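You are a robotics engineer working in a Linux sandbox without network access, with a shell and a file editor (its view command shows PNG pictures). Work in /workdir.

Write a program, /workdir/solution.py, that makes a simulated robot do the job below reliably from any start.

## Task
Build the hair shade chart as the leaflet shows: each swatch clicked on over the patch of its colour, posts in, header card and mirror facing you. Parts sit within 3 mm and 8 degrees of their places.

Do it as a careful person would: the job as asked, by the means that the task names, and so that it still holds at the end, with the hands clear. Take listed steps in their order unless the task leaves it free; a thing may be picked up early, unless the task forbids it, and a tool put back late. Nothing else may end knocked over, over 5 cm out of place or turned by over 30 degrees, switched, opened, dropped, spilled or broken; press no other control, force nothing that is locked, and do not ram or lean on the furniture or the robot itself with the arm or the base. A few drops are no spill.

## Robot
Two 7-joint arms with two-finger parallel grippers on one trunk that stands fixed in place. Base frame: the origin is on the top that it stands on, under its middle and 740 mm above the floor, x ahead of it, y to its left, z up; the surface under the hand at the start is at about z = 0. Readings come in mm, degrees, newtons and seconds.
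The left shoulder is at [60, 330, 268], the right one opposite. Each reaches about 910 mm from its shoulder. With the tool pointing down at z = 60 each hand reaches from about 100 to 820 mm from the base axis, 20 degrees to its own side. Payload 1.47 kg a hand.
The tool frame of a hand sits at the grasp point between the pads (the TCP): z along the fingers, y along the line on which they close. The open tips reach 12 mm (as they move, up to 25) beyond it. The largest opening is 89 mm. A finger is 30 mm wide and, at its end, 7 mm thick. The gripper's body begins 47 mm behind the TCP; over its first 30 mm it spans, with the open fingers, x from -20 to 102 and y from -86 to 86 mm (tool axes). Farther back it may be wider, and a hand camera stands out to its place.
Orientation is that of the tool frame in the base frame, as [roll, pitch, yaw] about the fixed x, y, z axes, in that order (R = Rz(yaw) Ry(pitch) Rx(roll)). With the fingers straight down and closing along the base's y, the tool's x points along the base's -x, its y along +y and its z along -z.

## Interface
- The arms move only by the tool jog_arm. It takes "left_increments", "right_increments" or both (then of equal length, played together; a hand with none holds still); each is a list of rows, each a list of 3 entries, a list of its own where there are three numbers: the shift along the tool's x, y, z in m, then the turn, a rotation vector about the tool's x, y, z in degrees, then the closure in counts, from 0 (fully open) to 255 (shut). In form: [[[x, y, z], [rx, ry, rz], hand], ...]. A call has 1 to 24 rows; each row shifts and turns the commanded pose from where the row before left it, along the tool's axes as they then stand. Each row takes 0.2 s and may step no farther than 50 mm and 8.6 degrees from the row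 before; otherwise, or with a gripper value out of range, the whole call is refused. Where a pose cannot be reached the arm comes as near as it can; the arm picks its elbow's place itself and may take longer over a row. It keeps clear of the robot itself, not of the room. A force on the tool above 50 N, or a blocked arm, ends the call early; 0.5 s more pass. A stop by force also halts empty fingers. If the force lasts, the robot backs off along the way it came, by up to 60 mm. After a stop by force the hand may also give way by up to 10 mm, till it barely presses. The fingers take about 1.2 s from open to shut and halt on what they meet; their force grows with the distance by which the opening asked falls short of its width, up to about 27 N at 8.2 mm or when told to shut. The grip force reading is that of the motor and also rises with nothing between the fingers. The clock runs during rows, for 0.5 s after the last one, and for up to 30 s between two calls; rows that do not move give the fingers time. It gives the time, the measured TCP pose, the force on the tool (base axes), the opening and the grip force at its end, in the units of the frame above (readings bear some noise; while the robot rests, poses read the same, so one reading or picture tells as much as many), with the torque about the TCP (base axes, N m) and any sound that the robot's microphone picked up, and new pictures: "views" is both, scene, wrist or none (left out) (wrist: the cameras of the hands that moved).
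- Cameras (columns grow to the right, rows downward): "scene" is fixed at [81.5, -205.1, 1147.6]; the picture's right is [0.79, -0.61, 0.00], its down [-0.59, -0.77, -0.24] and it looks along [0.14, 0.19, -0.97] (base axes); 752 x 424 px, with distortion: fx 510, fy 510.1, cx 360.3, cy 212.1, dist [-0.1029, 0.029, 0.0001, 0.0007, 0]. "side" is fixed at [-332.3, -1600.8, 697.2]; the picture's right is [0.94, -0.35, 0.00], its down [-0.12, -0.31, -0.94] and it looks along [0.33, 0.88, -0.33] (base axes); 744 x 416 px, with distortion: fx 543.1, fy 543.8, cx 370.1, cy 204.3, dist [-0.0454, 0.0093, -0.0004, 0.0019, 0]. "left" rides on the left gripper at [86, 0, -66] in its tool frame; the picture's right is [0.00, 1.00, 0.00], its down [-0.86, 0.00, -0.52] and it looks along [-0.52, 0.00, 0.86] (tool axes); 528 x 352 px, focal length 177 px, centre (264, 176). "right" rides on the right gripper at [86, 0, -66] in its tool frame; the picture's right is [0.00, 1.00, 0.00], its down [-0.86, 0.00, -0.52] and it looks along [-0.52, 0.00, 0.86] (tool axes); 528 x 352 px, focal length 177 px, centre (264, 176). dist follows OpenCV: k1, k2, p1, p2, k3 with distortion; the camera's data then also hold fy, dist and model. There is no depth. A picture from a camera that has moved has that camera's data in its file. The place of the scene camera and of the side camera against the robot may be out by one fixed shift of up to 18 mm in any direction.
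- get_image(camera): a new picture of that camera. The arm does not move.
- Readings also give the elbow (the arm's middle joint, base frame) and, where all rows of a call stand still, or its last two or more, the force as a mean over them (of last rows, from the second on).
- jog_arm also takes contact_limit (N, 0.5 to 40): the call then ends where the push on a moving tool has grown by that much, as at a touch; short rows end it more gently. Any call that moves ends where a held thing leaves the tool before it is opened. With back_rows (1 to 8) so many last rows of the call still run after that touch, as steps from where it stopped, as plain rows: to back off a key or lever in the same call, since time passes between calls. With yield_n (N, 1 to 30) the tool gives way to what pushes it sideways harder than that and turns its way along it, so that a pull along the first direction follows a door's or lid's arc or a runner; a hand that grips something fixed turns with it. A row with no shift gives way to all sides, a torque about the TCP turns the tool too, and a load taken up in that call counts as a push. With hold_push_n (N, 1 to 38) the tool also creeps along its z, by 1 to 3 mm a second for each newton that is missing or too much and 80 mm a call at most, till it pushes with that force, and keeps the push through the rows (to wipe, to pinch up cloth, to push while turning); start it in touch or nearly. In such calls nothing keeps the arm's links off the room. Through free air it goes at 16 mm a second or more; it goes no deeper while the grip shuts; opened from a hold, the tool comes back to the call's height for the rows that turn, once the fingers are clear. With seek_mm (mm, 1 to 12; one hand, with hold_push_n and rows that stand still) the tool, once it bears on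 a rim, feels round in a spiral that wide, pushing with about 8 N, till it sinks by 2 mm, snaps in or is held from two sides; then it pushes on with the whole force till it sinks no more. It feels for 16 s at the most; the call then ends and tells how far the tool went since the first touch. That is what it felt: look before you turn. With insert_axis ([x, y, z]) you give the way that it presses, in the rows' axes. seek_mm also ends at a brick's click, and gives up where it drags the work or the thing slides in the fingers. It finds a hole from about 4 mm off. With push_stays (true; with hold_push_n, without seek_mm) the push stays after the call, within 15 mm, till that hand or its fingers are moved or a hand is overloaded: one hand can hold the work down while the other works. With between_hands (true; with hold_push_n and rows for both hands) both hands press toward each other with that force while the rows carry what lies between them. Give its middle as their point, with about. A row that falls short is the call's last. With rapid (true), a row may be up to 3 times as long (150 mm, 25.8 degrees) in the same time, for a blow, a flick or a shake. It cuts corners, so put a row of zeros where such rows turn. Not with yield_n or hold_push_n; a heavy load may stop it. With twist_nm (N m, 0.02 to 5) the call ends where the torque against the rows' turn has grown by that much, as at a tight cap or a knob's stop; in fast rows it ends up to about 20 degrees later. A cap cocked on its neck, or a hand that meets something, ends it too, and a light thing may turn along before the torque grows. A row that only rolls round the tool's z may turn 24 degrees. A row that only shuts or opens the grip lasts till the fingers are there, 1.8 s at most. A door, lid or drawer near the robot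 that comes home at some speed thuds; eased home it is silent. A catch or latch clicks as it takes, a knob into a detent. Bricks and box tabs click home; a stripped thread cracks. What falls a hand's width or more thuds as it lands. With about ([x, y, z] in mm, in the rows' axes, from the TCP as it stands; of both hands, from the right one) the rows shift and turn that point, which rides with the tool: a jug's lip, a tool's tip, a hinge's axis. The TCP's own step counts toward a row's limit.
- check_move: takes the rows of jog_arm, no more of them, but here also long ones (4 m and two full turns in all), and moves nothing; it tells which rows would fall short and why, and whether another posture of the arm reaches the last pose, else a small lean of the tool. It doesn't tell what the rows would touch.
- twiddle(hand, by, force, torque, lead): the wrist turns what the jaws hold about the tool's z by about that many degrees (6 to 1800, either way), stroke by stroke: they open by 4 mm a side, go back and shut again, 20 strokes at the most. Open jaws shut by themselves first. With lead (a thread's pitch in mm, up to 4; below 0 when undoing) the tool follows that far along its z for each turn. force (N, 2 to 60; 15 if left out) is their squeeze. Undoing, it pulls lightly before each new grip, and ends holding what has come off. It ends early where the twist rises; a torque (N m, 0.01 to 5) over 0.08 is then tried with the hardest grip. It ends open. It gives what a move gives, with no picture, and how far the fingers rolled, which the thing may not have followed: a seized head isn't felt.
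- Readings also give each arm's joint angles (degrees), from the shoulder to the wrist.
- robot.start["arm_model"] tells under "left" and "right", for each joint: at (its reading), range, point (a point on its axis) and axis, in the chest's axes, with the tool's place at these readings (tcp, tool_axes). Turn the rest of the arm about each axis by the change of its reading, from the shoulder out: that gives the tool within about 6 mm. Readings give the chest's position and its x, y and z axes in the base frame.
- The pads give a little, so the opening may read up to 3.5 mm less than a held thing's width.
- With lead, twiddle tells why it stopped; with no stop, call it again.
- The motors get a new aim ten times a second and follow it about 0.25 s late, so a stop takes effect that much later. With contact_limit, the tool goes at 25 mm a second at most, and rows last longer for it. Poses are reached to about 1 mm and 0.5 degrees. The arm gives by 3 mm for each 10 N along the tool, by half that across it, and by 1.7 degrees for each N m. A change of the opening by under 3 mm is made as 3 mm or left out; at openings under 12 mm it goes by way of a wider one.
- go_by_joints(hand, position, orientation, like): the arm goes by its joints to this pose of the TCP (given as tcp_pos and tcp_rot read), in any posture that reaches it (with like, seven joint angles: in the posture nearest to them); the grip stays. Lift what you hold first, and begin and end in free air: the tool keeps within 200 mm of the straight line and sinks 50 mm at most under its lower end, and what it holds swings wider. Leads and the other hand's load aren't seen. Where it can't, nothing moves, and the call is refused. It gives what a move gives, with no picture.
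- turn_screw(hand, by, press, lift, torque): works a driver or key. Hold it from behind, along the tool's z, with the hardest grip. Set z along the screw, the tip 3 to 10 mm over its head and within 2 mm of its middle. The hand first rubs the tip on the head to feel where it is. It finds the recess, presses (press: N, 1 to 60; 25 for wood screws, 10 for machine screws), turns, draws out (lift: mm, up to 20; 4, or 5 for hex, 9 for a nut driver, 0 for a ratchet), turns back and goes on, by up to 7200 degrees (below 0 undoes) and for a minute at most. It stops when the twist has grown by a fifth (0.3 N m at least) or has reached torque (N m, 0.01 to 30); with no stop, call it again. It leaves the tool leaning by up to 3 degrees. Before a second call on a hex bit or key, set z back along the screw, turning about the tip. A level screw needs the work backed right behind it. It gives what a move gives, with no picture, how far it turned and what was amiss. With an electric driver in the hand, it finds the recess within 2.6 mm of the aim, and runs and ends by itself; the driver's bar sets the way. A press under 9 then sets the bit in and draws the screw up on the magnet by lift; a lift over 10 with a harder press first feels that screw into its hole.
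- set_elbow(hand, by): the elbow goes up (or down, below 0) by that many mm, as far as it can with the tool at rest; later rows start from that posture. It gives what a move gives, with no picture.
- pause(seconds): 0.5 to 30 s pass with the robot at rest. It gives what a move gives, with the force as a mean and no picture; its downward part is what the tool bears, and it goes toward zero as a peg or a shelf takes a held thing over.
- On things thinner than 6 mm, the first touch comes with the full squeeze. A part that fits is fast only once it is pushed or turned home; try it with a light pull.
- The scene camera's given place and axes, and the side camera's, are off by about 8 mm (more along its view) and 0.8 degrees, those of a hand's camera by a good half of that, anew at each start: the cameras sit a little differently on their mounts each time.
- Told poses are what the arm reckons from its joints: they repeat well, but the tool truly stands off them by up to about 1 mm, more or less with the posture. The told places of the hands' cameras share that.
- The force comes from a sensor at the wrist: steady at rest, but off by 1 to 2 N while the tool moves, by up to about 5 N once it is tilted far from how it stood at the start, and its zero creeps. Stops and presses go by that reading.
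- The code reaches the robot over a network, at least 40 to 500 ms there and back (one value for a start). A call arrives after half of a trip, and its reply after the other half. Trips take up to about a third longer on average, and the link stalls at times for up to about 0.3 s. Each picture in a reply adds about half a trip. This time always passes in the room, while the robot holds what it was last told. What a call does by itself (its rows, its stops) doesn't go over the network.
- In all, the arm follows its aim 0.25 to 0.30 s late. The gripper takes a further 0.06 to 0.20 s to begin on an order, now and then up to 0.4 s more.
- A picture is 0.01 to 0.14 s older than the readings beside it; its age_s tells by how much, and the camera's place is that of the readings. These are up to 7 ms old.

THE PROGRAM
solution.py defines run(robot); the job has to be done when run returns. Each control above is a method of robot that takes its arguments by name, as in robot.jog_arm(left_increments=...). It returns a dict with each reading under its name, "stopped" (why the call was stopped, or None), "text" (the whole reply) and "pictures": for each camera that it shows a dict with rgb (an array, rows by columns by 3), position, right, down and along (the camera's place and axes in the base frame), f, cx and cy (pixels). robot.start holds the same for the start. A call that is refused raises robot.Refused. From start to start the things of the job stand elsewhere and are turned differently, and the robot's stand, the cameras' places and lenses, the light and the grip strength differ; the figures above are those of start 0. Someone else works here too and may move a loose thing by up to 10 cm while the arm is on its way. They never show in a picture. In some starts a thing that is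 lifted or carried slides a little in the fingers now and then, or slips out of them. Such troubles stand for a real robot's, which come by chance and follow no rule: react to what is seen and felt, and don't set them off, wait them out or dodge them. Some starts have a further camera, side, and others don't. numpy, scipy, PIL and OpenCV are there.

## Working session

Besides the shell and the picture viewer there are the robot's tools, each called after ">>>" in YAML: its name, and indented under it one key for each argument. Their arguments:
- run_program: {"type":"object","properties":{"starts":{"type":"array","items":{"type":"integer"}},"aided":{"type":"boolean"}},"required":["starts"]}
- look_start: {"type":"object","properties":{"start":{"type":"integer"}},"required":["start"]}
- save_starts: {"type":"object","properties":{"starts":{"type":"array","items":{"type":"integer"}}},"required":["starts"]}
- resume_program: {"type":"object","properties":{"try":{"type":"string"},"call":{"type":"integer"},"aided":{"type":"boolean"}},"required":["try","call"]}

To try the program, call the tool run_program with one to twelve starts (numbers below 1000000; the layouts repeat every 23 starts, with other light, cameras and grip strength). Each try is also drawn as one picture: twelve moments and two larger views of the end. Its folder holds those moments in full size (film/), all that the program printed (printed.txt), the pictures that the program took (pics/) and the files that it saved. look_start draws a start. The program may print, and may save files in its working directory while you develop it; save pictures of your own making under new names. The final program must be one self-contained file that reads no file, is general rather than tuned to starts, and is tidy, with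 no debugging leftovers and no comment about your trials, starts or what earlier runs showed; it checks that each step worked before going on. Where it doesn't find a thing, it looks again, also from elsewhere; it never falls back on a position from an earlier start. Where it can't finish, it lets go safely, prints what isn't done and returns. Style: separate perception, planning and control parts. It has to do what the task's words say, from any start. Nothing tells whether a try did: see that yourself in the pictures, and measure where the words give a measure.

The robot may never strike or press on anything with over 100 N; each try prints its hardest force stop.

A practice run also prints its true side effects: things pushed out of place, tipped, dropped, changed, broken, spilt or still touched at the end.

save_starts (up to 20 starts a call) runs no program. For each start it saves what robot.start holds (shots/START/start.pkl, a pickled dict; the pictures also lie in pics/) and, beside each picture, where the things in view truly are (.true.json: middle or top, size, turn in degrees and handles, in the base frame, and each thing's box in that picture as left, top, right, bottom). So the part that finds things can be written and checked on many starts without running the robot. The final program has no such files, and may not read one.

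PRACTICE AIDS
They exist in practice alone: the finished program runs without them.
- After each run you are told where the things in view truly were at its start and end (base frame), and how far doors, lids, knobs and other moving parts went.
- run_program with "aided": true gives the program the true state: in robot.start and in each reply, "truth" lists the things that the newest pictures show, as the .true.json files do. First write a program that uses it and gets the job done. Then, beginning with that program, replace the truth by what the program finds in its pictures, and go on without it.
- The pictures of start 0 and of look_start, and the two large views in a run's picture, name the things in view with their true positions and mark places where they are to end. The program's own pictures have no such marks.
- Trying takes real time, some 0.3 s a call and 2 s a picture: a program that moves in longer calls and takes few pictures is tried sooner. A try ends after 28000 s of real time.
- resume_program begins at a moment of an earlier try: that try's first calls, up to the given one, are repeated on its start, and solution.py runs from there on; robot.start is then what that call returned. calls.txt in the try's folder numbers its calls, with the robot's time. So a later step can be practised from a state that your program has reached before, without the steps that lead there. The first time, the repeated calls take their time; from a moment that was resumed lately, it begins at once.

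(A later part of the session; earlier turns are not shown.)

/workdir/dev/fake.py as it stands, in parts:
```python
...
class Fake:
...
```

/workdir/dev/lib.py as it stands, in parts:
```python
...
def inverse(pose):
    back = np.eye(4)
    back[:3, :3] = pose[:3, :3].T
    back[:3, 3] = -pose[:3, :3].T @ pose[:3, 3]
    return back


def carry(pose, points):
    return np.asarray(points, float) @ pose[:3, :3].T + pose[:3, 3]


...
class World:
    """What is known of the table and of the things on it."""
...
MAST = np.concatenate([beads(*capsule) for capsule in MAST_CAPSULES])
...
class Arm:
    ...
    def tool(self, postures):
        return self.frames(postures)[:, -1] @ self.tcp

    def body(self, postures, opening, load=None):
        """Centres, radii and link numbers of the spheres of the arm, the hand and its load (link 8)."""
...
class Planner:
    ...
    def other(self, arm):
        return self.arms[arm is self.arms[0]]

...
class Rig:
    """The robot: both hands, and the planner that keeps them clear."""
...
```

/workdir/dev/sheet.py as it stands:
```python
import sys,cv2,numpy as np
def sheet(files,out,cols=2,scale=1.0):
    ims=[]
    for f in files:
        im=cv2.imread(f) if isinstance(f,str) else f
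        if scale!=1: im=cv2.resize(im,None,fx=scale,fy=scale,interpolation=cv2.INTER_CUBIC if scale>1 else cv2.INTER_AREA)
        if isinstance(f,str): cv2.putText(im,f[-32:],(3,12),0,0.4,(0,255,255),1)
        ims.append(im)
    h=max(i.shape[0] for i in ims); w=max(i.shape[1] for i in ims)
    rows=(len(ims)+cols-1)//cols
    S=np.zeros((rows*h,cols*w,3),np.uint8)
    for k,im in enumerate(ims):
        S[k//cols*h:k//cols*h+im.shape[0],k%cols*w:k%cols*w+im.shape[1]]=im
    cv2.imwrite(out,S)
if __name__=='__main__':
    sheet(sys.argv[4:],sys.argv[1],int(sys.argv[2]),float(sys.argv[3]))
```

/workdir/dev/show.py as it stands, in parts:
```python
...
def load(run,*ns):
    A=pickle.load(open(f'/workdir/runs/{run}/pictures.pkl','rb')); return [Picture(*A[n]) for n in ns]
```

```bash
cd /workdir; cat src/i_lookout.py src/j_job.py
```

```text
class Lookout:
    """Moves the hands' cameras about and keeps the world up to date."""

    def __init__(self, rig, world):
        self.rig, self.planner, self.world = rig, rig.planner, world

    def visit(self, view):
        """A picture from a viewpoint; None if it cannot be reached."""
        hand = self.rig.hands[view.arm]
        try:
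            hand.set_opening(OPEN)
            self.rig.bring(view.arm, view.posture, room=120)
        except Trouble:
            return None
        return hand.picture()

    def scan(self, spots=None):
        """Pictures from on high until each spot, by default of the whole table, has been seen from two places."""
        if spots is None:
            spots = grid(np.arange(-150, 900, 35), np.arange(-850, 851, 35), [0])
            spots = spots[cdist(spots, [arm.foot for arm in self.planner.arms]).min(1) < 780]

        def near(eye):
            return np.linalg.norm(spots[:, :2] - eye[:2], axis=1) < 430

        def gain(view):
            seen = sum((shown * (1 + (np.linalg.norm(eye - view.camera[:3, 3]) < 140)) for eye, shown in covered), 0)
            return (sights[view] * wanted * np.maximum(2 - seen, 0)).sum() - self.planner.travel(view.posture, view.arm.posture) / 20

        sights = {view: self.planner.in_sight(view, spots) & near(view.camera[:3, 3]) for view in self.planner.high_viewpoints()}
        pictures, covered = [], []
        while sights and len(pictures) < 14:
            wanted = self.world.inside(spots) > 10
            view = max(sights, key=gain)
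            if gain(view) < 15:
                break
            del sights[view]
            picture = self.visit(view)
            if picture:
                self.world.widen(picture)
                pictures.append(picture)
                covered.append((picture.eye, picture.shows(picture.project(spots)) & near(picture.eye)))
        return pictures

    def look_at(self, points, count, arms=None, distances=(230, 300), slants=(15, 35)):
        """Pictures of some points from directions that differ as much as they can."""
        def merit(view):
            novelty = min([apart(view.camera, picture.pose)[1] for picture in pictures] + [120])
            return novelty - self.planner.travel(view.posture, view.arm.posture) / 4 - view.camera[2, 3] / 10

        views, pictures = self.planner.viewpoints_on(points, arms or self.planner.arms, distances, slants), []
        for _ in range(count + 3):
            if views and len(pictures) < count:
                view = max(views, key=merit)
                views.remove(view)
                pictures += filter(None, [self.visit(view)])
        return pictures

    def calibrate(self, pictures):
        """Find how each camera sits on its hand, and correct the pictures and the board's pose."""
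        board, steps = self.world.board, []
        for hand in self.rig.hands.values():
            own = [picture for picture in pictures if picture.side == hand.side]
            error, pose, met = calibrate(board.pose, own)
            if met > 0.7:
                hand.camera_error = error
                steps.append(untwist(inverse(board.pose) @ pose))
                for picture in own:
                    picture.mount(error)
        if steps:
            board.pose = board.pose @ twist(np.mean(steps, 0))

    def find_furniture(self, pictures):
        """Start the world anew with the board, the leaflet, and the rack with the card."""
        world = self.world
        pose = find_board(world, pictures)
        if pose is None:
            raise Trouble('the board was not found')
        world.board = Thing('board', BOARD, pose)
        world.things = [world.board]
        self.calibrate(pictures)
        for name, solid, heights in (('leaflet', LEAFLET, (20, 100)), ('rack', RACK, (8,))):
            pose = find_large(world, pictures, solid, heights)
            if pose is None:
                raise Trouble(f'the {name} was not found')
            world.things.append(Thing(name, solid, pose))
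        pose = find_card(pose, pictures)
        if pose is None:
            raise Trouble('the header card was not found')
        world.things.append(Thing('header card', CARD, pose))

    def survey(self):
        """Find everything on the table; gives the pictures that were taken."""
        world, start = self.world, self.rig.robot.start['pictures']
        pictures = [self.rig.picture(start[hand.side], hand) for hand in self.rig.hands.values()]
        for picture in pictures + [self.rig.picture(start['scene'])]:
            world.widen(picture)
        for hand in self.rig.hands.values():
            hand.move(shift(z=max(0, world.TALLEST + 40 - hand.pose[2, 3])) @ hand.pose)
        for attempts_left in (2, 1, 0):
            pictures += self.scan()
            try:
                self.find_furniture(pictures)
            except Trouble:
                if attempts_left:
                    continue
                raise
            parts = find_parts(world, pictures, PART_COUNTS)
            if len(parts) == sum(PART_COUNTS.values()):
                break
        world.things += parts
        world.things += find_clutter(world, pictures)
        world.floor = 0
        spots = carry(world.board.pose, [(*patch, BOARD_TOP) for patch in PATCHES + POST_SOCKETS])
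        for arm in self.planner.arms:
            pictures += self.look_at(spots, 3, [arm])
        self.calibrate(pictures)
        for part in parts:
            part.pose = refine(part.solid, part.pose, pictures, reaches=FINE, others=world.besides(part))[0]
            part.colour = swatch_colour(part.pose, pictures)
        return pictures

    def search(self, lost):
        """Find loose parts again, first around where they were last."""
        world = self.world
        world.things, world.floor = world.besides(*lost), POST_HEIGHT
        try:
            for part in lost:
                around = part.pose[:3, 3] * [1, 1, 0]
                pictures = self.look_at(around + grid((-70, 0, 70), (-70, 0, 70), [10]), 3, distances=(280, 350))
                found = find_parts(world, pictures, {part.solid: 1}, around)
                if not found:
                    pictures += self.scan()
                    found = find_parts(world, pictures, {part.solid: 1})
                if not found:
                    raise Trouble(f'the {part.name} was not found again')
                part.pose, part.fitted = found[0].pose, False
                world.things.append(part)
        finally:
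            world.floor = 0

    def confirm(self, part, picture):
        """Check in a close picture that a part and its neighbours are still where they were, else find them."""
        others = self.world.besides(part)
        lost = [thing for thing in others if thing.solid in KINDS and not thing.fitted and has_gone(thing, picture)]
        if part.solid is CARD:
            pose, met = refine(CARD, part.pose, [picture], (2, 1, 0, 2, 0, 0.5), FINE, part.pose, others)
        else:
            pose, met = best_turn(part.solid, part.pose, [picture], (0, 90) if part.solid is POST else (0,), others=others)
            lost += [part] * bool(met < 0.55)
        if lost:
            self.search(lost)
            return False
        distance, angle = apart(pose, part.pose)
        part.pose = pose
        return distance < 6 and angle < 8


class Fitter:
    """Picks parts up and fits them to the board."""

    TOUCH = 5.0  # the force in N that counts as meeting something

    def __init__(self, rig, world, lookout):
        self.rig, self.planner, self.world, self.lookout = rig, rig.planner, world, lookout
        self.hand = self.part = self.grip = None  # what is being carried
        self.held = None  # the part's pose in the tool frame

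    # ---- carrying

    def pick(self, part, transfer):
        """Take a part and lift it; tells whether it was where the plan has it."""
        hand, grip = self.rig.hands[transfer.arm], transfer.grip
        self.rig.make_room(hand.arm, [transfer.pick.postures[0], transfer.place.postures[-1]], 100)
        hand.set_opening(grip.opening)
        self.rig.bring(hand.arm, transfer.pick.postures[0])
        if not self.lookout.confirm(part, hand.picture()):
            return False
        self.hand, self.part, self.grip = hand, part, grip
        hand.move(grip.hover(part.pose))
        hand.move(grip.hover(part.pose, 0), contact_limit=self.TOUCH)
        hand.set_opening(0)
        if abs(hand.arm.opening - grip.width) > 2.5:
            raise Trouble(f'the fingers did not close on the {part.name}')
        self.held = inverse(grip.tool)
        self.world.things.remove(part)
        hand.arm.load = load_of(part.solid, self.held)
        self.bring_part(shift(z=LIFTS[part.solid]) @ hand.aim @ self.held, stride=15)
        return True

    def check_hold(self):
        if abs(self.hand.arm.opening - self.grip.width) > 2.5:
            raise Trouble(f'the {self.part.name} slipped out')
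        self.part.pose = self.hand.pose @ self.held

    def bring_part(self, pose, **options):
        """Move the held part straight to a pose; tells whether it got there untouched."""
        arrived = self.hand.feel(pose @ inverse(self.held), **options)
        self.check_hold()
        return arrived

    def post_watcher(self):
        """Bring the free hand to where its camera sees the held part from the side; None if it cannot get there."""
        busy, part = self.hand.arm, self.part
        arm, closing = self.planner.other(busy), self.hand.pose[:3, 1]
        spots = carry(part.pose, part.solid.corners * [1, 1, 0.5])
        views = self.planner.viewpoints_on(spots, [arm], (200, 270, 340), (45, 60))

        def merit(view):
            sight = view.camera[:3, 3] - part.pose[:3, 3]
            return abs(unit(sight) @ closing) - np.linalg.norm(sight) / 800

        self.rig.hands[arm].set_opening(OPEN)
        for view in sorted(views, key=merit, reverse=True):
            room = self.planner.distance_between(arm, view.posture[None], busy, busy.posture[None])[0]
            if room > 45 and self.rig.travel(arm, view.posture):
                return self.rig.hands[arm]
        return None

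    def sight(self, *hands):
        """Measure with hands' cameras how the held part stands to the board; tells whether it showed well."""
        pictures, tool, part = [hand.picture() for hand in hands if hand], self.hand.pose, self.part
        part.pose, met = fit_in_hand(part.solid, part.pose, tool, pictures)
        part.pose = board_offset(self.world, pictures, self.world.besides(self.world.board) + [part]) @ part.pose
        self.held = inverse(tool) @ part.pose
        return met > 0.6

    def insert(self, goal, attempt):
        """Sight the part above its goal and make an attempt; look from two sides if one look fails."""
        watcher = None
        for number in range(4):
            if number or not self.sight(self.hand):
                self.bring_part(shift(z=LIFTS[self.part.solid]) @ goal)
                watcher = watcher or self.post_watcher()
                self.sight(self.hand, watcher)
            if attempt(goal):
                return
        raise Trouble(f'the {self.part.name} did not go into its place')

    def let_go(self):
        """Open the fingers and back away from the part."""
        hand, part = self.hand, self.part
        hand.set_opening(self.grip.release)
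        if part not in self.world.things:
            self.world.things.append(part)
        hand.arm.load = self.hand = None
        hand.move(shift(*(self.grip.hover(part.pose) - self.grip.hover(part.pose, 0))[:3, 3]) @ hand.aim)
        return hand

    # ---- fitting

    def set_down(self, goal):
        self.bring_part(shift(z=-2) @ goal, contact_limit=self.TOUCH)

    def click_on(self, goal):
        """Press a swatch onto its peg; tells whether it went home."""
        self.bring_part(shift(z=PEG_HEIGHT + 2) @ goal, contact_limit=self.TOUCH)
        reply = self.hand.press(24, seek_mm=4)
        self.check_hold()
        return 'snap' in str(reply.get('heard')) or self.part.pose[2, 3] < goal[2, 3] + 1.5

    def plug_in(self, goal):
        """Lower the foot of a post or of the mirror into its socket; tells whether it went in."""
        self.bring_part(shift(z=BOARD_TOP - SOCKET_FLOOR + 8) @ goal, contact_limit=self.TOUCH)
        self.bring_part(shift(z=-3) @ goal, stride=3, contact_limit=3)
        return self.part.pose[2, 3] < goal[2, 3] + 4

    def slide_in(self, goal):
        """Lead the card into the grooves, one corner after the other, and lower it."""
        mouth = goal @ shift(z=POST_HEIGHT - GROOVE_FLOOR)

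        def tipped(along, height, angle):
            return mouth @ shift(along - 108, 0, height) @ turn(y=-angle) @ shift(108)

        watcher = self.post_watcher()
        if not watcher:
            raise Trouble('no camera can be brought to face the header card')
        for _ in range(4):
            self.bring_part(tipped(2.5, 10, 4), stride=10)
            self.sight(watcher)
            self.bring_part(tipped(2.5, 5, 4))
            self.sight(watcher)
            unloaded = self.hand.reading('wrist_torque')
            steps = [tipped(2.5, -4, 4), tipped(2.5, -9, 4), tipped(-3, -9, 4), tipped(-3, -9, 1.2), tipped(-3, -9, 0),
                     *[mouth @ shift(z=-depth) for depth in (12, 25, 45, 65, 76)]]
            for step in steps:
                self.bring_part(step, stride=4, contact_limit=3)
                if np.linalg.norm(self.hand.reading('wrist_torque') - unloaded) > 0.15:
                    break
            else:
                self.bring_part(shift(z=-1) @ goal, stride=2, contact_limit=2)
                return
            self.bring_part(shift(z=mouth[2, 3] + 20 - self.part.pose[2, 3]) @ self.part.pose, stride=10)
        raise Trouble('the header card did not go into the grooves')

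    def sits(self, part, goal, pictures):
        """Whether pictures show a part in its place."""
        others = self.world.besides(part, self.world.board)
        pose, met = refine(part.solid, goal, pictures, (2, 2, 0.2, 1, 1, 2), ROUGH[1:], goal, others)
        distance, angle = apart(board_offset(self.world, pictures, others + [part]) @ pose, goal)
        return met > 0.4 and distance < 2.5 and angle < 5

    def deliver(self, part, transfer, final):
        """Carry the held part to the goal of a transfer and leave it there."""
        self.rig.bring(transfer.arm, transfer.place.postures[-1])
        self.check_hold()
        if not final:
            self.set_down(transfer.goal)
        elif part.solid is CARD:
            self.slide_in(transfer.goal)
        else:
            self.insert(transfer.goal, self.click_on if part.solid is SWATCH else self.plug_in)
        part.pose = transfer.goal
        hand = self.let_go()
        if final:
            part.fitted = part.solid is CARD or self.sits(part, transfer.goal, [hand.picture()])
            if not part.fitted:
                raise Trouble(f'the {part.name} does not sit in its place')

    def fit(self, part, goals):
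        """Bring a part to one of its goal poses."""
        for _ in range(6):
            transfer = Errand(self.planner, part).plan(goals)
            if transfer is None:
                raise Trouble(f'no hand can bring the {part.name} to its place')
            if self.pick(part, transfer):
                self.deliver(part, transfer, any(transfer.goal is goal for goal in goals))
                if part.fitted:
                    return


# =============================================================================
# The job
# =============================================================================


def list_steps(world, pictures):
    """Each part with the poses in which it may end, in the leaflet's order."""
    board = world.board.pose
    swatches, posts, cards, mirrors = ([thing for thing in world.things if thing.solid is solid]
                                       for solid in (SWATCH, POST, CARD, MIRROR))
    patches = np.array([colour_at(carry(board, PATCH_SPOTS + [*patch, 0]), pictures) for patch in PATCHES])
    pegs = pair_colours(np.array([swatch.colour for swatch in swatches]), patches)
    steps = []
    for peg, swatch in sorted(zip(pegs, swatches), key=lambda pair: pair[0]):
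        swatch.name = f'swatch for patch {peg + 1}'
        steps.append((swatch, [board @ shift(*PEGS[peg], BOARD_TOP)]))
    posts.sort(key=lambda post: carry(inverse(board), post.pose[:3, 3])[0])
    steps += [(post, [board @ shift(*socket, SOCKET_FLOOR) @ turn(z=yaw) for yaw in (0, 180)])
              for post, socket in zip(posts, POST_SOCKETS)]
    steps += [(card, [board @ shift(0, POST_SOCKETS[0][1], SOCKET_FLOOR + GROOVE_FLOOR)]) for card in cards]
    return steps + [(mirror, [board @ shift(*MIRROR_SOCKET, SOCKET_FLOOR)]) for mirror in mirrors]


def run(robot):
    world = World()
    rig = Rig(robot, world)
    lookout = Lookout(rig, world)
    fitter = Fitter(rig, world, lookout)
    for part, goals in list_steps(world, lookout.survey()):
        fitter.fit(part, goals)
```

```bash
cd /workdir; cat dev/tail_log.py dev/brief.sh dev/show.py dev/tlib.py dev/t_plan.py dev/fake.py dev/tail_x.py
```

```text
# ---------------------------------------------------------------- development log (not part of the final program)
import pickle, re, time, traceback
np.set_printoptions(suppress=True, precision=1, linewidth=220)
_LOG = open('log.txt', 'w'); _PICS = []; _N = [0]
def _note(*a): print(*a, file=_LOG, flush=True)
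def _p(T): return f'{T[:3, 3]} h{heading(T):.1f} t{np.degrees(np.arccos(min(1, abs(T[2, 2])))):.1f}'
def _wrap(owner, name, after=None, before=None):
    f = getattr(owner, name) if not isinstance(owner, dict) else owner[name]
    def g(*a, **k):
        if before: before(*a, **k)
        r = f(*a, **k)
        if after: after(r, *a, **k)
        return r
    if isinstance(owner, dict): owner[name] = g
    else: setattr(owner, name, g)
def _call(r, rig, name, **k):
    _N[0] += 1
    s = k.get('hand') or ('left' if 'left_increments' in k else 'right')
    extra = {a: v for a, v in r.items() if not re.match('truth|left joints|right joints|left_|right_|chest|clock|pictures|text|stopped', a)}
    opt = {a: v for a, v in k.items() if a in ('contact_limit', 'hold_push_n', 'seek_mm')}
    _note(f"  #{_N[0]} {r['clock']:.0f}s {name[:2]} {s[0]}", np.array(r[s + '_tcp_pos']), 'F', np.array(r[s + '_force']), 'T', np.array(r[s + '_wrist_torque']).round(2).tolist(), 'w', r[s + '_gripper_width'], opt or '',
          (np.array(r[s + '_joint angles']) - k['like']).round() if 'like' in k and np.abs(np.array(r[s + '_joint angles']) - k['like']).max() > 8 else '', re.sub(r'stopped in (row \d+) \(\w+ hand\)', r'\1', r['stopped'] or '')[:70], str(extra).replace('tool went since the first touch', '')[:150] if extra else '')
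_wrap(Rig, 'call', _call)
_rc = Rig.call
def _rc2(rig, name, **k):
    try: return _rc(rig, name, **k)
    except rig.robot.Refused as e:
        _N[0] += 1; arm = [a for a in rig.hands if a.side == k.get('hand')]
        _note('REFUSED', e, np.array(k.get('position')), *[(a.posture, np.array(k['like']), rig.planner.clearance(a, np.linspace(a.posture, k['like'], 7), a.opening)) for a in arm]); raise
Rig.call = _rc2
def _pic(r, hand):
    _N[0] += 1; _note(f'  #{_N[0]} picture {len(_PICS) - 1} {hand.side}', r.eye)
_wrap(Hand, 'picture', _pic)
_wrap(Picture, '__init__', None, lambda self, *a: _PICS.append(a))
_wrap(Trouble, '__init__', None, lambda self, *a: _note('TROUBLE', *a))
_G = globals()
_wrap(_G, 'calibrate', lambda r, *a: _note('calib', untwist(r[0]).round(2).tolist(), _p(r[1]), round(r[2], 2)))
_wrap(_G, 'board_offset', lambda r, w, *a: _note('   board offset', untwist(inverse(w.board.pose) @ r @ w.board.pose)))
_wrap(_G, 'fit_in_hand', lambda r, solid, pose, tool, pics: (_DEPTH.__setitem__(0, 0), _note('   in hand', len(pics), untwist(inverse(tool @ shift(z=15)) @ r[0] @ inverse(pose) @ tool @ shift(z=15)), round(r[1], 2), _true(solid, r[0]))), lambda *a: _DEPTH.__setitem__(0, 1))
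_TRUTH = []
def _true(solid, pose):
    c = carry(pose, {SWATCH: (0, -24.5, 9), POST: (0, 0, 52), MIRROR: (0, 5.5, 47), CARD: (0, 0, 42.5)}[solid])
    key = {SWATCH: 'swatch', POST: 'post', MIRROR: 'mirror', CARD: 'card'}[solid]
    near = sorted([t for t in _TRUTH if key in t['name']], key=lambda t: np.linalg.norm(c - t['centre']))[:1]
    return ''.join(f"TRUE-EST {np.array(t['centre']) - c} {(t['yaw'] - heading(pose) + 90) % 180 - 90:.1f}" for t in near)
_wrap(_G, 'find_parts', lambda r, *a: _note('parts', [(t.name, _p(t.pose)) for t in r]))
_wrap(_G, 'find_clutter', lambda r, *a: _note('clutter', [(t.solid.low[:2], t.solid.high[:2]) for t in r]))
_DEPTH = [0]
def _ref(r, solid, pose, pictures, *a, **k):
    if len(pictures) <= 3 and solid is not BOARD and not _DEPTH[0]: _note('     fit', untwist(inverse(pose) @ r[0]), round(r[1], 2))
_wrap(_G, 'refine', _ref)
_wrap(_G, 'find_parts', lambda *a: _DEPTH.__setitem__(0, 0), lambda *a: _DEPTH.__setitem__(0, 1))
def _plan(r, e, goals):
    _note('PLAN', e.part.name, _p(e.part.pose), *(['NONE'] if r is None else [r.arm.side, 'grip', (GRIPS[e.part.solid] + ASKEW_GRIPS.get(e.part.solid, [])).index(r.grip), f'cost {r.cost:.1f} = g{r.grip.cost:.1f} p{r.pick.cost:.1f} q{r.place.cost:.1f} ->', _p(r.goal)]))
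_wrap(Errand, 'plan', _plan)
_wrap(Lookout, 'search', None, lambda self, lost: _note('SEARCH', [t.name for t in lost]))
_wrap(Fitter, 'sits', lambda r, self, part, *a: _note('SITS', part.name, r))
_run = run
def run(robot):
    gi = robot.get_image
    def get_image(**k):
        r = gi(**k); t = r.get('truth') or []
        _TRUTH[:] = t['things'] if isinstance(t, dict) else t
        return r
    robot.get_image = get_image
    t = time.process_time()
    try:
        _run(robot)
    except Exception:
        _note(traceback.format_exc()); print(traceback.format_exc()[-300:])
    finally:
        _note('cpu', time.process_time() - t)
        pickle.dump(_PICS, open('pictures.pkl', 'wb'))
#!/bin/bash
# short view of logs: dev/brief.sh runs/015_*
for d in "$@"; do echo "== $d: fitted $(grep -c 'SITS.*True' $d/log.txt) $(grep cpu $d/log.txt | cut -c1-8)"; grep -n "TROUBLE\|SEARCH\|REFUSED\|NONE\|SITS.*False\|Error\|in hand 2\|left the\|slip" $d/log.txt | grep -v "run_path\|raise " | cut -c1-${W:-170}; done
from tlib import *
def crop(p,things,centre,half=70,S=4):
    im=draw(p,things,S); u,v=(p.project(np.array([centre]))[0]+.5)*S
    return cv2.getRectSubPix(im,(2*half*S,int(1.6*half*S)),(float(u),float(v)))
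def load(run,*ns):
    A=pickle.load(open(f'/workdir/runs/{run}/pictures.pkl','rb')); return [Picture(*A[n]) for n in ns]
import sys,pickle,json,glob,time,re; sys.path.insert(0,'/workdir/dev')
from lib import *
from sheet import sheet
np.set_printoptions(suppress=True,precision=2,linewidth=200)
def truth(s):
    th={}
    for f in glob.glob(f'/workdir/shots/{s%23}/pics/*.true.json'):
        for t in json.load(open(f))['things']: th[t['name']+str(t['centre'])]=t
    if s%23==12: th['x']=dict(name='silver hair swatch',centre=[32,434,9],yaw=-20)
    out=[]
    for t in th.values():
        n=t['name']; T=flat(*t['centre'][:2],t['yaw'])
        if 'swatch' in n: out.append((n.split()[0],T@shift(y=24.5)))
        elif 'post' in n: out.append(('post',T))
        elif 'mirror' in n: out.append(('mirror',T@shift(y=-5.5)))
        elif 'card' in n: out.append(('card',T@shift(z=4)))
        elif 'leaflet' in n: out.append(('leaflet',T@shift(y=-96)))
        else: out.append(('carton',T))
    return out
def pics(run): return [Picture(*a) for a in pickle.load(open(f'/workdir/runs/{run}/pictures.pkl','rb'))]
def err(T,U,sym=360):
    d=inverse(U)@T; return np.r_[d[:3,3],(heading(d)+sym/2)%sym-sym/2].round(1)
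def draw(p,things,S=2,gamma=.7):
    im=cv2.resize(((p.rgb[:,:,::-1]/255.)**gamma*255).astype(np.uint8),None,fx=S,fy=S,interpolation=cv2.INTER_CUBIC)
    for solid,pose in things:
        P,_=solid.seen_edges(carry(inverse(pose),p.eye)); uv=p.project(carry(pose,P)); uv=uv[p.shows(uv)]
        for u,v in (uv+.5)*S: im[int(v),int(u)]=(0,255,255)
    return im
from tlib import *
import lib
from fake import Fake
names='black brown gold silver purple red orange pink'.split()
def setup(s):
    f=Fake(s,lib); w=World(); rig=Rig(f,w)
    P=[rig.picture(f.start['pictures']['scene'])]+[rig.picture(f.start['pictures'][h.side],h) for h in rig.hands.values()]
    for p in P: w.widen(p)
    T=truth(s); D=dict(T)
    for n,pose in T:
        solid={'post':POST,'mirror':MIRROR,'card':CARD,'leaflet':LEAFLET,'carton':Solid(Piece(block(150,120,(0,90))))}.get(n,SWATCH)
        w.things.append(Thing(n,solid,pose))
    w.things.append(Thing('rack',RACK,D['card']@shift(z=-4)))
    a=Area(w,P,w.things,8)
    yaw=-135 if s in (2,5) else -90
    sc,b=a.search(BOARD,[10],[yaw],1)[0]
    w.board=Thing('board',BOARD,b); w.things.append(w.board); w.floor=0
    return f,w,rig
if __name__=='__main__':
  for s in map(int,sys.argv[1:]) if sys.argv[1:] else range(23):
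    f,w,rig=setup(s); b=w.board.pose; t=time.time()
    by=lambda n:[t for t in w.things if t.name==n]
    jobs=[(by(n)[0],[b@shift(*p,BOARD_TOP)]) for n,p in zip(names,PEGS) if by(n)]
    jobs+=[(t,[b@shift(*p,SOCKET_FLOOR)@turn(z=a) for a in (0,180)]) for t,p in zip(by('post'),POST_SOCKETS)]
    jobs+=[(by('card')[0],[b@shift(0,100,30)]),(by('mirror')[0],[b@shift(*MIRROR_SOCKET,SOCKET_FLOOR)])]
    out=[]
    for part,goals in jobs:
        for leg in range(3):
            tr=Errand(rig.planner,part).plan(goals)
            if tr is None: out.append(f'{part.name}:NONE{part.pose[:2,3].round()}/{heading(part.pose):.0f}'); break
            done=any(tr.goal is g for g in goals)
            if tr.cost>14 or not done or leg: out.append(f'{part.name}{"" if done else ">"+str(tr.goal[:2,3].round())}:{tr.arm.side[0]}{tr.cost:.0f}(g{tr.grip.cost:.0f} p{tr.pick.cost:.0f} q{tr.place.cost:.0f})')
            part.pose=tr.goal
            if done: break
        part.pose=goals[0]
    print(s,len(jobs),' '.join(out),f'{time.time()-t:.1f}s')
"""kinematic stand-in for the robot: returns the start pictures, moves exactly"""
import sys,pickle; sys.path.insert(0,'dev')
import numpy as np
from scipy.spatial.transform import Rotation
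class Fake:
    class Refused(Exception): pass
    def __init__(s,n,lib):
        s.start=pickle.load(open(f'shots/{n}/start.pkl','rb')); s.d=dict(s.start); s.L=lib; s.arms={k:lib.Arm(k,s.start) for k in('left','right')}; s.n=0
    def put(s,k,q):
        T=s.arms[k].tool(np.array([q]))[0]; s.d=dict(s.d); s.n+=1
        s.d.update({k+'_joint angles':list(q),k+'_tcp_pos':T[:3,3],k+'_tcp_rot':Rotation.from_matrix(T[:3,:3]).as_euler('xyz',degrees=True)}); return s.d
    def go_by_joints(s,hand,position,orientation,like): return s.put(hand,like)
    def jog_arm(s,**kw):
        for k,a in s.arms.items():
            if k+'_increments' in kw:
                q=np.array([s.d[k+'_joint angles']]); T=a.tool(q)[0]
                for r in kw[k+'_increments']: T=T@s.L.twist(np.r_[np.array(r[0])*1000,r[1]])
                s.put(k,a.solve(T[None],q)[0][0])
        return s.d
    def get_image(s,camera):
        T=s.arms[camera].tool(np.array([s.d[camera+'_joint angles']]))[0]@s.L.CAMERA_MOUNT; p=dict(s.start['pictures'][camera])
        p.update(position=T[:3,3],right=T[:3,0],down=T[:3,1],along=T[:3,2]); return {'pictures':{camera:p}}

def run(robot):
    import pickle
    np.set_printoptions(suppress=True, precision=1, linewidth=200)
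    world=World(); rig=Rig(robot,world); pl=rig.planner
    for p in [rig.picture(robot.start['pictures']['scene'])]: world.widen(p)
    world.things=[Thing('l',LEAFLET,flat(652,20,-93)@shift(y=-96)),Thing('c',CARD,flat(465,310,-90)),Thing('p',POST,flat(225,-215,0)),Thing('p',POST,flat(461,-350,0))]; world.floor=22
    for h in rig.hands.values(): h.move(shift(z=330-h.pose[2,3])@h.pose); h.set_opening(41)
    rng=np.random.default_rng(1); out=[]
    for k in range(66):
        arm=pl.arms[k//33]; other=pl.other(arm); h=rig.hands[arm]
        tgt=[other.foot,np.zeros(3),arm.foot][k%33//11]
        for _ in range(4000):
            a=rng.uniform(-100,100); r=rng.uniform(100,260)
            T=shift(*tgt)@turn(z=a)@shift(r,0,rng.uniform(55,130))@turn(z=rng.uniform(0,360))@turn(y=rng.choice(LEANS))@DOWN
            q,g=arm.solve(T[None],arm.seeds(T[None],rng.choice([0,0,35,-35])))
            if g[0] and 14<pl.clearance(arm,q,41,alone=True)[0]:
                d=unit((tgt-T[:3,3])*[1,1,0]); T2=shift(*d*60)@T; q2,g2=arm.solve(T2[None],q)
                C,R,L=arm.body(q2,41)
                if g2[0] and pl.clearance(arm,q2,41,alone=True)[0]<-15 and (world.gap(C[0])-R)[L>=3].min()>5: break
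        else: continue
        try: rig.bring(arm,q[0])
        except Trouble as t: out.append((arm.side,None,None,str(t)+str({k:v for k,v in rig.reply.items() if 'reach' in k}))); continue
        h.feel(T2,stride=4,contact_limit=6)
        out.append((arm.side,arm.posture,other.posture,str({k:v for k,v in rig.reply.items() if 'reach' in k})+str(rig.reply['stopped'])))
        h.feel(T)
    pickle.dump(out,open('probe.pkl','wb'))
```

```bash
cd /workdir; cat > dev/t_probe.py <<'EOF'
from tlib import *
import lib
from fake import Fake
f=Fake(0,lib); w=World(); rig=Rig(f,w); pl=rig.planner
A={a.side:a for a in pl.arms}
for k,(side,q,qo,text) in enumerate(pickle.load(open('/workdir/runs/016_start0/probe.pkl','rb'))):
    if q is None: print(k,side,text[:200]); continue
    a=A[side]; o=pl.other(a); o.posture=qo; o.opening=41
    C,R,L=a.body(q[None],41); C=C[0]
    Co,Ro,Lo=o.body(qo[None],41); Co=Co[0]
    T=a.tool(q[None])[0]
    res=[]
    for name,cs,rs,ls,sel in (('other',Co,Ro,Lo,L>=3),('mast',MAST[:,:3],MAST[:,3],np.zeros(len(MAST),int),L>=3),('own',C[L<=2],R[L<=2],L[L<=2],L>=5)):
        D=cdist(C[sel],cs)-R[sel][:,None]-rs
        i,j=np.unravel_index(D.argmin(),D.shape)
        res.append((D.min(),name,L[sel][i],carry(inverse(T),C[sel][i]).round(),R[sel][i],ls[j],cs[j].round(),rs[j]))
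    r=min(res,key=lambda r:r[0])
    print(k,side[0],T[:3,3].round(),f'{r[0]:.0f}',*r[1:],re.sub('.*arm can','',text)[:150])
EOF
cd dev && python t_probe.py
```

```text
Traceback (most recent call last):
  File "/workdir/dev/t_probe.py", line 4, in <module>
    f=Fake(0,lib); w=World(); rig=Rig(f,w); pl=rig.planner
  File "/workdir/dev/fake.py", line 8, in __init__
    s.start=pickle.load(open(f'shots/{n}/start.pkl','rb')); s.d=dict(s.start); s.L=lib; s.arms={k:lib.Arm(k,s.start) for k in('left','right')}; s.n=0
                        ~~~~^^^^^^^^^^^^^^^^^^^^^^^^^^^^^
FileNotFoundError: [Errno 2] No such file or directory: 'shots/0/start.pkl'
```

```bash
cd /workdir; python dev/t_probe.py
```

```text
0 l [ 196. -341.  101.] 19 other 7 [  0.  63. -53.] 12.0 0 [  60. -330.  130.] 50.0 ': "row 8 (row 8: the arm would meet the robot's body; short by 4.0 mm and 0.0 degrees)"}None
1 l [ 208. -300.  124.] 8 other 6 [   0.   -4. -250.] 45.0 2 [  23. -268.  268.] 50.0 ': 'row 6 (row 6: the arm would meet the other arm; short by 4.0 mm and 0.0 degrees)'}None
2 l [ 118. -224.  119.] 9 other 7 [   0.    0. -140.] 44.0 2 [  23. -268.  268.] 50.0 ': 'row 6 (row 6: the arm would meet the other arm; short by 4.0 mm and 0.0 degrees)'}None
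3 left the left arm was stopped on its way{}
4 l [ 133. -152.  129.] 7 other 7 [ 93.   0. -78.] 26.0 0 [  60. -330.  170.] 50.0 ': 'row 8 (row 8: the arm would meet the other arm; short by 3.0 mm and 0.0 degrees)'}None
5 l [  97. -224.   70.] 7 other 6 [   0.   -0. -205.] 42.0 2 [  23. -268.  268.] 50.0 ': 'row 4 (row 4: the arm would meet the other arm; short by 4.0 mm and 0.0 degrees)'}None
6 l [  55. -181.  111.] 11 other 7 [  0. -52. -74.] 12.0 0 [  60. -330.  170.] 50.0 ': 'row 5 (row 5: the arm would meet the other arm; short by 4.0 mm and 0.0 degrees)'}None
7 l [ 197. -301.   70.] 21 other 7 [  0.  63. -53.] 12.0 0 [  60. -330.  130.] 50.0 ': "row 9 (row 9: the arm would meet the robot's body; short by 4.0 mm and 0.0 degrees)"}None
8 l [ 118. -215.   71.] 15 other 7 [  0. -63. -53.] 12.0 0 [  60. -330.  130.] 50.0 ': "row 6 (row 6: the arm would meet the robot's body; short by 4.0 mm and 0.0 degrees)"}None
9 left there is no clear way for the left arm{}
10 left the left arm was stopped on its way{}
11 left there is no clear way for the left arm{}
12 left there is no clear way for the left arm{}
13 l [54. 38. 99.] -18 mast 7 [ 15. -27.  23.] 1.0 0 [25.  0. 75.] 33.0 {}None
14 left there is no clear way for the left arm{}
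15 l [ 84. -19.  91.] -6 mast 7 [  0. -63. -53.] 12.0 0 [-10.   0. 120.] 28.0 ': "row 14 (row 14: the arm would meet the robot's body; short by 4.0 mm and 0.0 degrees)"}None
16 l [ -7.  70. 102.] -14 mast 7 [  0.  63. -53.] 12.0 0 [-19.   0. 146.] 28.0 ': "row 16 (row 16: the arm would meet the robot's body; short by 4.0 mm and 0.0 degrees)"}None
17 l [  8. -71. 100.] 9 mast 7 [-3. 27. 23.] 1.0 0 [-5.  0. 75.] 33.0 ': "row 9 (row 9: the arm would meet the robot's body; short by 4.0 mm and 0.0 degrees)"}None
18 l [ 59.   7. 115.] -13 mast 7 [ 3. 27. 23.] 1.0 0 [25.  0. 75.] 33.0 ': "row 12 (row 12: the arm would meet the robot's body; short by 4.0 mm and 0.0 degrees)"}None
19 l [62. 44. 71.] -10 mast 7 [  0. -35. -22.] 12.0 0 [25.  0. 75.] 33.0 ': "row 13 (row 13: the arm would meet the robot's body; short by 4.0 mm and 0.0 degrees)"}None
20 l [ 35. -62.  80.] -6 mast 7 [  0.  35. -22.] 12.0 0 [25.  0. 75.] 33.0 ': "row 14 (row 14: the arm would meet the robot's body; short by 4.0 mm and 0.0 degrees)"}None
21 l [ 62. -58.  62.] 3 mast 7 [15. 27. 23.] 1.0 0 [25.  0. 75.] 33.0 ': "row 5 (row 5: the arm would meet the robot's body; short by 3.0 mm and 0.0 degrees)"}None
22 l [ 75. 229. 105.] 14 own 7 [15. 27. 23.] 1.0 0 [ 60. 330.  90.] 50.0 ': "row 4 (row 4: the arm would meet the robot's body; short by 4.0 mm and 0.0 degrees)"}None
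23 l [140. 261. 127.] 17 own 7 [15. 27. 23.] 1.0 0 [ 60. 330. 130.] 50.0 ': "row 9 (row 9: the arm would meet the robot's body; short by 4.0 mm and 0.0 degrees)"}None
24 l [148. 274. 123.] 10 own 7 [ 93.   0. -78.] 26.0 1 [ 64. 333. 268.] 52.0 ': "row 8 (row 8: the arm would meet the robot's body; short by 4.0 mm and 0.0 degrees)"}None
25 l [156. 159.  85.] -1 mast 6 [  -4.    1. -250.] 45.0 0 [-46.   0. 224.] 28.0 {}None
26 l [ 81. 434. 126.] 20 own 7 [-15.  27.  23.] 1.0 0 [ 60. 330. 130.] 50.0 ': "row 8 (row 8: the arm would meet the robot's body; short by 4.0 mm and 0.0 degrees)"}None
27 l [ 83. 230. 105.] 14 own 7 [15. 27. 23.] 1.0 0 [ 60. 330.  90.] 50.0 ': "row 2 (row 2: the arm would meet the robot's body; short by 4.0 mm and 0.0 degrees)"}None
28 l [161. 364. 129.] 24 own 7 [-15.  27.  23.] 1.0 0 [ 60. 330. 130.] 50.0 ': "row 4 (row 4: the arm would meet the robot's body; short by 4.0 mm and 0.0 degrees)"}None
29 l [164. 296. 126.] 20 own 7 [ 93.   0. -78.] 26.0 1 [ 62. 335. 268.] 52.0 ': "row 7 (row 7: the arm would meet the robot's body; short by 4.0 mm and 0.0 degrees)"}None
30 r [176. 360.  84.] 26 other 7 [ 93.   0. -78.] 26.0 0 [ 60. 330. 210.] 50.0 ': "row 5 (row 5: the arm would meet the robot's body; short by 4.0 mm and 0.0 degrees)"}None
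31 right the right arm was stopped on its way{'right hand out of reach, approached as far as the arm can': "row 2 (row 2: the arm would meet the robot's body; short by 4.0 mm and 0.0 degrees)"}
32 r [187. 316.  63.] 19 other 7 [  0.  63. -53.] 12.0 0 [ 60. 330. 130.] 50.0 ': "row 7 (row 7: the arm would meet the robot's body; short by 4.0 mm and 0.0 degrees)"}None
33 r [170. 247.  95.] 16 other 7 [  0.  63. -53.] 12.0 0 [ 60. 330. 130.] 50.0 ': "row 10 (row 10: the arm would meet the robot's body; short by 4.0 mm and 0.0 degrees)"}None
34 r [ 80. 125.  78.] 5 other 6 [   4.   -0. -250.] 45.0 1 [ 64. 332. 268.] 52.0 ': 'row 13 (row 13: the arm would meet the other arm; short by 4.0 mm and 0.0 degrees)'}None
35 r [255. 245.  89.] 10 other 6 [   1.    4. -250.] 45.0 1 [ 64. 332. 268.] 52.0 ': 'row 8 (row 8: the arm would meet the other arm; short by 4.0 mm and 0.0 degrees)'}None
36 r [172. 267. 125.] 15 other 7 [  0. -63. -53.] 12.0 0 [ 60. 330. 170.] 50.0 ': 'row 4 (row 4: the arm would meet the other arm; short by 4.0 mm and 0.0 degrees)'}None
37 r [143. 206.  76.] 11 other 7 [ 93.   0. -78.] 26.0 0 [ 60. 330. 170.] 50.0 ': 'row 12 (row 12: the arm would meet the other arm; short by 4.0 mm and 0.0 degrees)'}None
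38 r [ 45. 195.  99.] 14 other 7 [  0.  63. -53.] 12.0 0 [ 60. 330. 130.] 50.0 ': "row 8 (row 8: the arm would meet the robot's body; short by 4.0 mm and 0.0 degrees)"}None
39 r [ 94. 240. 100.] 5 other 7 [-42.   0. -99.] 26.0 0 [ 60. 330. 210.] 50.0 ': 'row 11 (row 11: the arm would meet the other arm; short by 3.0 mm and 0.0 degrees)'}None
40 r [152. 215.  88.] 11 other 7 [  0. -63. -53.] 12.0 0 [ 60. 330. 130.] 50.0 ': "row 4 (row 4: the arm would meet the robot's body; short by 3.0 mm and 0.0 degrees)"}None
41 r [47. 54. 99.] -9 mast 7 [15. 27. 23.] 1.0 0 [25.  0. 75.] 33.0 {}None
42 r [34. 77. 71.] -0 mast 7 [  0. -49. -37.] 12.0 0 [25.  0. 75.] 33.0 ': "row 12 (row 12: the arm would meet the robot's body; short by 3.0 mm and 0.0 degrees)"}None
43 r [ 55. -40.  88.] -20 mast 7 [15. 27. 23.] 1.0 0 [25.  0. 75.] 33.0 {}None
44 r [ 7. 86. 70.] -8 mast 7 [  0.  63. -53.] 12.0 0 [-10.   0. 120.] 28.0 {}None
45 r [66. 93. 98.] -15 mast 7 [ 93.   0. -78.] 26.0 0 [-28.   0. 172.] 28.0 ': "row 12 (row 12: the arm would meet the robot's body; short by 4.0 mm and 0.0 degrees)"}None
46 r [ 63. 104. 115.] 2 mast 6 [  -3.   -3. -250.] 45.0 0 [-82.   0. 328.] 28.0 ': "row 12 (row 12: the arm would meet the robot's body; short by 4.0 mm and 0.0 degrees)"}None
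47 r [ 44.  38. 101.] -18 mast 7 [-15.  27.  23.] 1.0 0 [25.  0. 75.] 33.0 ': "row 14 (row 14: the arm would meet the robot's body; short by 4.0 mm and 0.0 degrees)"}None
48 r [ 93. -62.  88.] -14 mast 7 [ 93.   0. -78.] 26.0 0 [-19.   0. 146.] 28.0 ': "row 13 (row 13: the arm would meet the robot's body; short by 4.0 mm and 0.0 degrees)"}None
49 r [32. 78. 98.] -8 mast 7 [  0.  63. -53.] 12.0 0 [-19.   0. 146.] 28.0 ': "row 13 (row 13: the arm would meet the robot's body; short by 4.0 mm and 0.0 degrees)"}None
50 r [-11. -99. 101.] -11 mast 7 [  0.  63. -53.] 12.0 0 [-19.   0. 146.] 28.0 ': "row 13 (row 13: the arm would meet the robot's body; short by 4.0 mm and 0.0 degrees)"}None
51 r [ -15. -139.   87.] -12 mast 7 [ 93.   0. -78.] 26.0 0 [25.  0. 75.] 33.0 {}None
52 r [  85. -233.  126.] 14 own 7 [-15. -27.  23.] 1.0 0 [  60. -330.  130.] 50.0 ': "row 8 (row 8: the arm would meet the robot's body; short by 4.0 mm and 0.0 degrees)"}None
53 r [ 159. -351.  128.] 24 own 7 [-15.  22.  23.] 1.0 0 [  60. -330.  130.] 50.0 ': "row 6 (row 6: the arm would meet the robot's body; short by 4.0 mm and 0.0 degrees)"}None
54 r [ 176. -330.  104.] 27 own 7 [ 15. -27.  23.] 1.0 0 [  60. -330.   90.] 50.0 ': "row 1 (row 1: the arm would meet the robot's body; short by 4.0 mm and 0.0 degrees)"}None
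55 r [ 124. -420.  117.] 23 own 7 [15. 27. 23.] 1.0 0 [  60. -330.  130.] 50.0 ': "row 2 (row 2: the arm would meet the robot's body; short by 4.0 mm and 0.0 degrees)"}None
56 r [ 167. -365.  100.] 18 own 7 [ 93.   0. -78.] 26.0 0 [  60. -330.  210.] 50.0 ': "row 8 (row 8: the arm would meet the robot's body; short by 4.0 mm and 0.0 degrees)"}None
57 r [ 167. -296.  116.] 28 own 7 [ 15. -27.  23.] 1.0 0 [  60. -330.  130.] 50.0 ': "row 4 (row 4: the arm would meet the robot's body; short by 3.0 mm and 0.0 degrees)"}None
58 r [  51. -229.  124.] 9 own 7 [ 93.   0. -78.] 26.0 1 [  65. -328.  268.] 52.0 ': "row 10 (row 10: the arm would meet the robot's body; short by 3.0 mm and 0.0 degrees)"}None
59 r [ 145. -398.  112.] 18 own 7 [ 93.   0. -78.] 26.0 0 [  60. -330.  210.] 50.0 ': "row 7 (row 7: the arm would meet the robot's body; short by 4.0 mm and 0.0 degrees)"}None
60 r [  49. -202.  120.] 10 own 7 [ 93.   0. -78.] 26.0 0 [  60. -330.  210.] 50.0 ': "row 11 (row 11: the arm would meet the robot's body; short by 4.0 mm and 0.0 degrees)"}None
61 r [ 101. -238.  100.] 6 own 7 [ 93.   0. -78.] 26.0 0 [  60. -330.  210.] 50.0 ': "row 10 (row 10: the arm would meet the robot's body; short by 4.0 mm and 0.0 degrees)"}None
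```

```bash
cd /workdir; ls runs/015_start1 runs/015_start1/film | head -40; cat runs/015_start1/printed.txt | head -20; grep -n "PLAN header" -A60 runs/015_start1/log.txt | cut -c1-200 | head -90
```

```text
runs/015_start1:
calls.txt
film
film.png
log.txt
pics
pictures.pkl
printed.txt
solution.py

runs/015_start1/film:
00_0s.png
01_27s.png
02_55s.png
03_87s.png
04_113s.png
05_148s.png
06_197s.png
07_250s.png
08_309s.png
09_383s.png
10_476s.png
11_557s.png
281:PLAN header card [464.4 310.    4. ] h-90.0 t0.0 left grip 0 cost 1.0 = g0.0 p0.0 q0.0 -> [436.9  -9.9  30. ] h-90.0 t0.0
282-  #199 435s go r [ 447.8 -398.5  395.3] F [ 0.6 -0.2 -0.4] T [0.04, 0.12, 0.01] w 24.0    
283-  #200 437s jo l [279.1 203.5 629.9] F [ 0.6  0.2 -0.2] T [-0.04, 0.07, -0.03] w 31.4    
284-  #201 440s go l [463.7 309.9 146. ] F [0.2 0.  0.1] T [0.0, 0.04, 0.01] w 31.4    
285-  #202 picture 53 left [461.6 400.8 215.4]
286-     fit [-0.   0.   0.  -0.1 -0.   0. ] 1.0
287-  #203 442s jo l [464.1 309.7 146.7] F [ 0.4 -0.2  0.3] T [0.02, 0.05, 0.01] w 31.4    
288-  #204 445s jo l [463.8 310.1  84. ] F [ 0.3 -0.2  0. ] T [0.03, 0.04, 0.01] w 31.4 {'contact_limit': 5.0}   
289-  #205 446s jo l [463.8 310.1  84.1] F [ 0.3 -0.2  0.1] T [0.06, 0.03, 0.0] w 4.8    
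290-  #206 449s jo l [464.3 309.8 189.5] F [ 0.2 -0.3  0. ] T [0.05, 0.03, 0.01] w 4.8    
291-  #207 451s go l [437.5  -9.1 215.6] F [ 0.   0.1 -0.3] T [-0.01, 0.0, 0.01] w 4.8    
292-  #208 453s jo r [ 447.9 -398.1  395.5] F [ 0.4 -0.4 -0.1] T [0.06, 0.08, 0.01] w 89.0    
293-  #209 455s go r [ 254.3 -206.8  401.2] F [ 0.8 -0.2 -0.5] T [0.03, 0.13, 0.01] w 89.0    
294-  #210 457s go r [310.4  -9.2 308.7] F [ 1.3 -1.8 -1.6] T [0.18, -0.02, 0.2] w 89.0    
295-  #211 459s jo l [436.8  -6.6 208.6] F [ 0.  -0.2 -0.3] T [0.04, 0.0, 0.02] w 4.8    
296-  #212 picture 54 right [200.5 -10.6 292.4]
297-   in hand 1 [-0.3  0.3  0.  -0.2  0.3  0.2] 0.72 TRUE-EST [-0.2  0.5  0.6] 0.2
298-   board offset [-0.1 -0.1  0.   0.  -0.   0.1]
299-  #213 460s jo l [436.5  -6.4 203.1] F [ 0.2  0.2 -0.3] T [-0.04, 0.02, 0.01] w 4.8    
300-  #214 picture 55 right [200.5 -10.6 292.4]
301-   in hand 1 [-0.5  0.3 -0.1 -0.3  0.  -0.2] 0.73 TRUE-EST [-1.1  0.6  0.9] -0.1
302-   board offset [-0.2 -0.1  0.   0.  -0.   0.1]
303-  #215 462s jo l [436.4  -6.3 193.7] F [ 0.2 -0.1 -0.1] T [0.02, 0.03, 0.01] w 4.8 {'contact_limit': 3}   
304-  #216 463s jo l [436.7  -6.4 188.9] F [ 0.2 -0.3 -0.2] T [0.04, 0.03, 0.01] w 4.8 {'contact_limit': 3}   
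305-  #217 464s jo l [436.5  -0.8 188.8] F [ 0.  -0.2 -0.1] T [0.03, -0.02, 0.0] w 4.8 {'contact_limit': 3}   
306-  #218 466s jo l [436.4  -5.1 184.1] F [ 0.3 -0.1 -0.1] T [0.0, 0.02, 0.01] w 4.8 {'contact_limit': 3}   
307-  #219 467s jo l [436.3  -7.4 181.3] F [ 0.2 -0.5  0. ] T [0.07, -0.01, 0.02] w 4.8 {'contact_limit': 3}   
308-  #220 468s jo l [436.   -9.9 178.9] F [ 0.3 -0.2 -0.1] T [0.05, 0.04, 0.02] w 4.8 {'contact_limit': 3}   
309-  #221 469s jo l [436.5 -10.1 165.1] F [ 0.2 -0.2  0. ] T [0.04, 0.02, 0.01] w 4.8 {'contact_limit': 3}   
310-  #222 471s jo l [436.3 -10.5 145.8] F [ 0.6 -0.2 -0.2] T [0.05, 0.0, -0.02] w 4.8 {'contact_limit': 3}   
311-  #223 473s jo l [436.3 -10.4 126.3] F [ 1.4 -0.5  0.7] T [0.06, -0.14, 0.0] w 4.8 {'contact_limit': 3}   
312-  #224 476s jo l [435.7 -11.2 210.6] F [ 0.1  0.1 -0.6] T [-0.01, 0.03, 0.01] w 4.8    
313-  #225 477s jo l [435.6  -7.3 207.8] F [ 0.2 -0.2 -0.2] T [0.04, 0.04, 0.0] w 4.8    
314-  #226 picture 56 right [200.5 -10.6 292.4]
315-   in hand 1 [-0.2  0.2  0.4  0.   0.1  0.1] 0.71 TRUE-EST [-1.2  0.3  0.6] -0.0
316-   board offset [-0.1 -0.1  0.   0.  -0.   0.1]
317-  #227 478s jo l [435.8  -7.1 203.3] F [ 0.1 -0.1  0. ] T [0.02, 0.0, 0.01] w 4.8    
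318-  #228 picture 57 right [200.5 -10.6 292.4]
319-   in hand 1 [-0.6  0.1 -0.1 -0.   0.  -0. ] 0.77 TRUE-EST [-1.4  0.4  1. ] -0.2
320-   board offset [-0.1 -0.   0.   0.  -0.   0.1]
321-  #229 480s jo l [435.5  -7.3 194.2] F [ 0.  -0.1 -0.3] T [0.02, -0.01, 0.0] w 4.8 {'contact_limit': 3}   
322-  #230 481s jo l [435.4  -7.1 189.1] F [ 0.3  0.1 -0.3] T [-0.02, 0.04, 0.0] w 4.8 {'contact_limit': 3}   
323-  #231 482s jo l [435.6  -1.5 188.9] F [ 0.3 -0.2 -0.2] T [0.03, 0.02, 0.0] w 4.8 {'contact_limit': 3}   
324-  #232 484s jo l [435.   -5.4 183.6] F [ 0.3 -0.1 -0.1] T [0.02, 0.03, 0.01] w 4.8 {'contact_limit': 3}   
325-  #233 484s jo l [435.9  -7.3 182.3] F [ 0.  -0.1  0.1] T [-0.01, -0.02, 0.02] w 4.8 {'contact_limit': 3}   
326-  #234 486s jo l [435.2 -11.  179.1] F [ 0.4  0.1 -0.1] T [0.01, 0.04, 0.0] w 4.8 {'contact_limit': 3}   
327-  #235 487s jo l [435.7 -10.5 166. ] F [0.3 0.  0. ] T [-0.02, -0.01, 0.04] w 4.8 {'contact_limit': 3}   
328-  #236 489s jo l [435.8 -10.8 147.2] F [ 2.2 -0.6  1.4] T [-0.08, -0.14, 0.13] w 5.1 {'contact_limit': 3}   
329-  #237 491s jo l [435.  -12.2 211.3] F [ 0.1 -0.3 -0.2] T [0.04, 0.01, 0.01] w 4.8    
330-  #238 492s jo l [435.3  -7.1 208.3] F [ 0.2 -0.1 -0.5] T [0.02, 0.04, 0.01] w 4.8    
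331-  #239 picture 58 right [200.4 -10.6 292.4]
332-   in hand 1 [ 0.   0.   0.4  0.1  0.1 -0.2] 0.71 TRUE-EST [-0.9  0.4  1.3] 0.0
333-   board offset [-0.2 -0.   0.   0.  -0.   0. ]
334-  #240 494s jo l [435.3  -7.  204.1] F [ 0.1 -0.1 -0.3] T [0.03, 0.02, 0.0] w 4.8    
335-  #241 picture 59 right [200.5 -10.6 292.4]
336-   in hand 1 [-1.4  0.2 -0.  -0.   0.   0.1] 0.75 TRUE-EST [-0.9  0.5  0.4] 0.1
337-   board offset [-0.2  0.   0.   0.   0.  -0. ]
338-  #242 496s jo l [434.9  -6.1 194.6] F [ 0.3 -0.4  0. ] T [0.06, 0.03, 0.0] w 4.8 {'contact_limit': 3}   
339-  #243 497s jo l [434.7  -5.9 189.2] F [ 0.  -0.1 -0.4] T [0.01, -0.01, 0.0] w 4.8 {'contact_limit': 3}   
340-  #244 498s jo l [435.4  -0.8 189.4] F [ 0.3 -0.2 -0.4] T [0.02, 0.02, 0.0] w 4.8 {'contact_limit': 3}   
341-  #245 499s jo l [434.7  -5.3 184.8] F [ 0.5 -0.3 -0.3] T [0.03, 0.06, 0.01] w 4.8 {'contact_limit': 3}   
```

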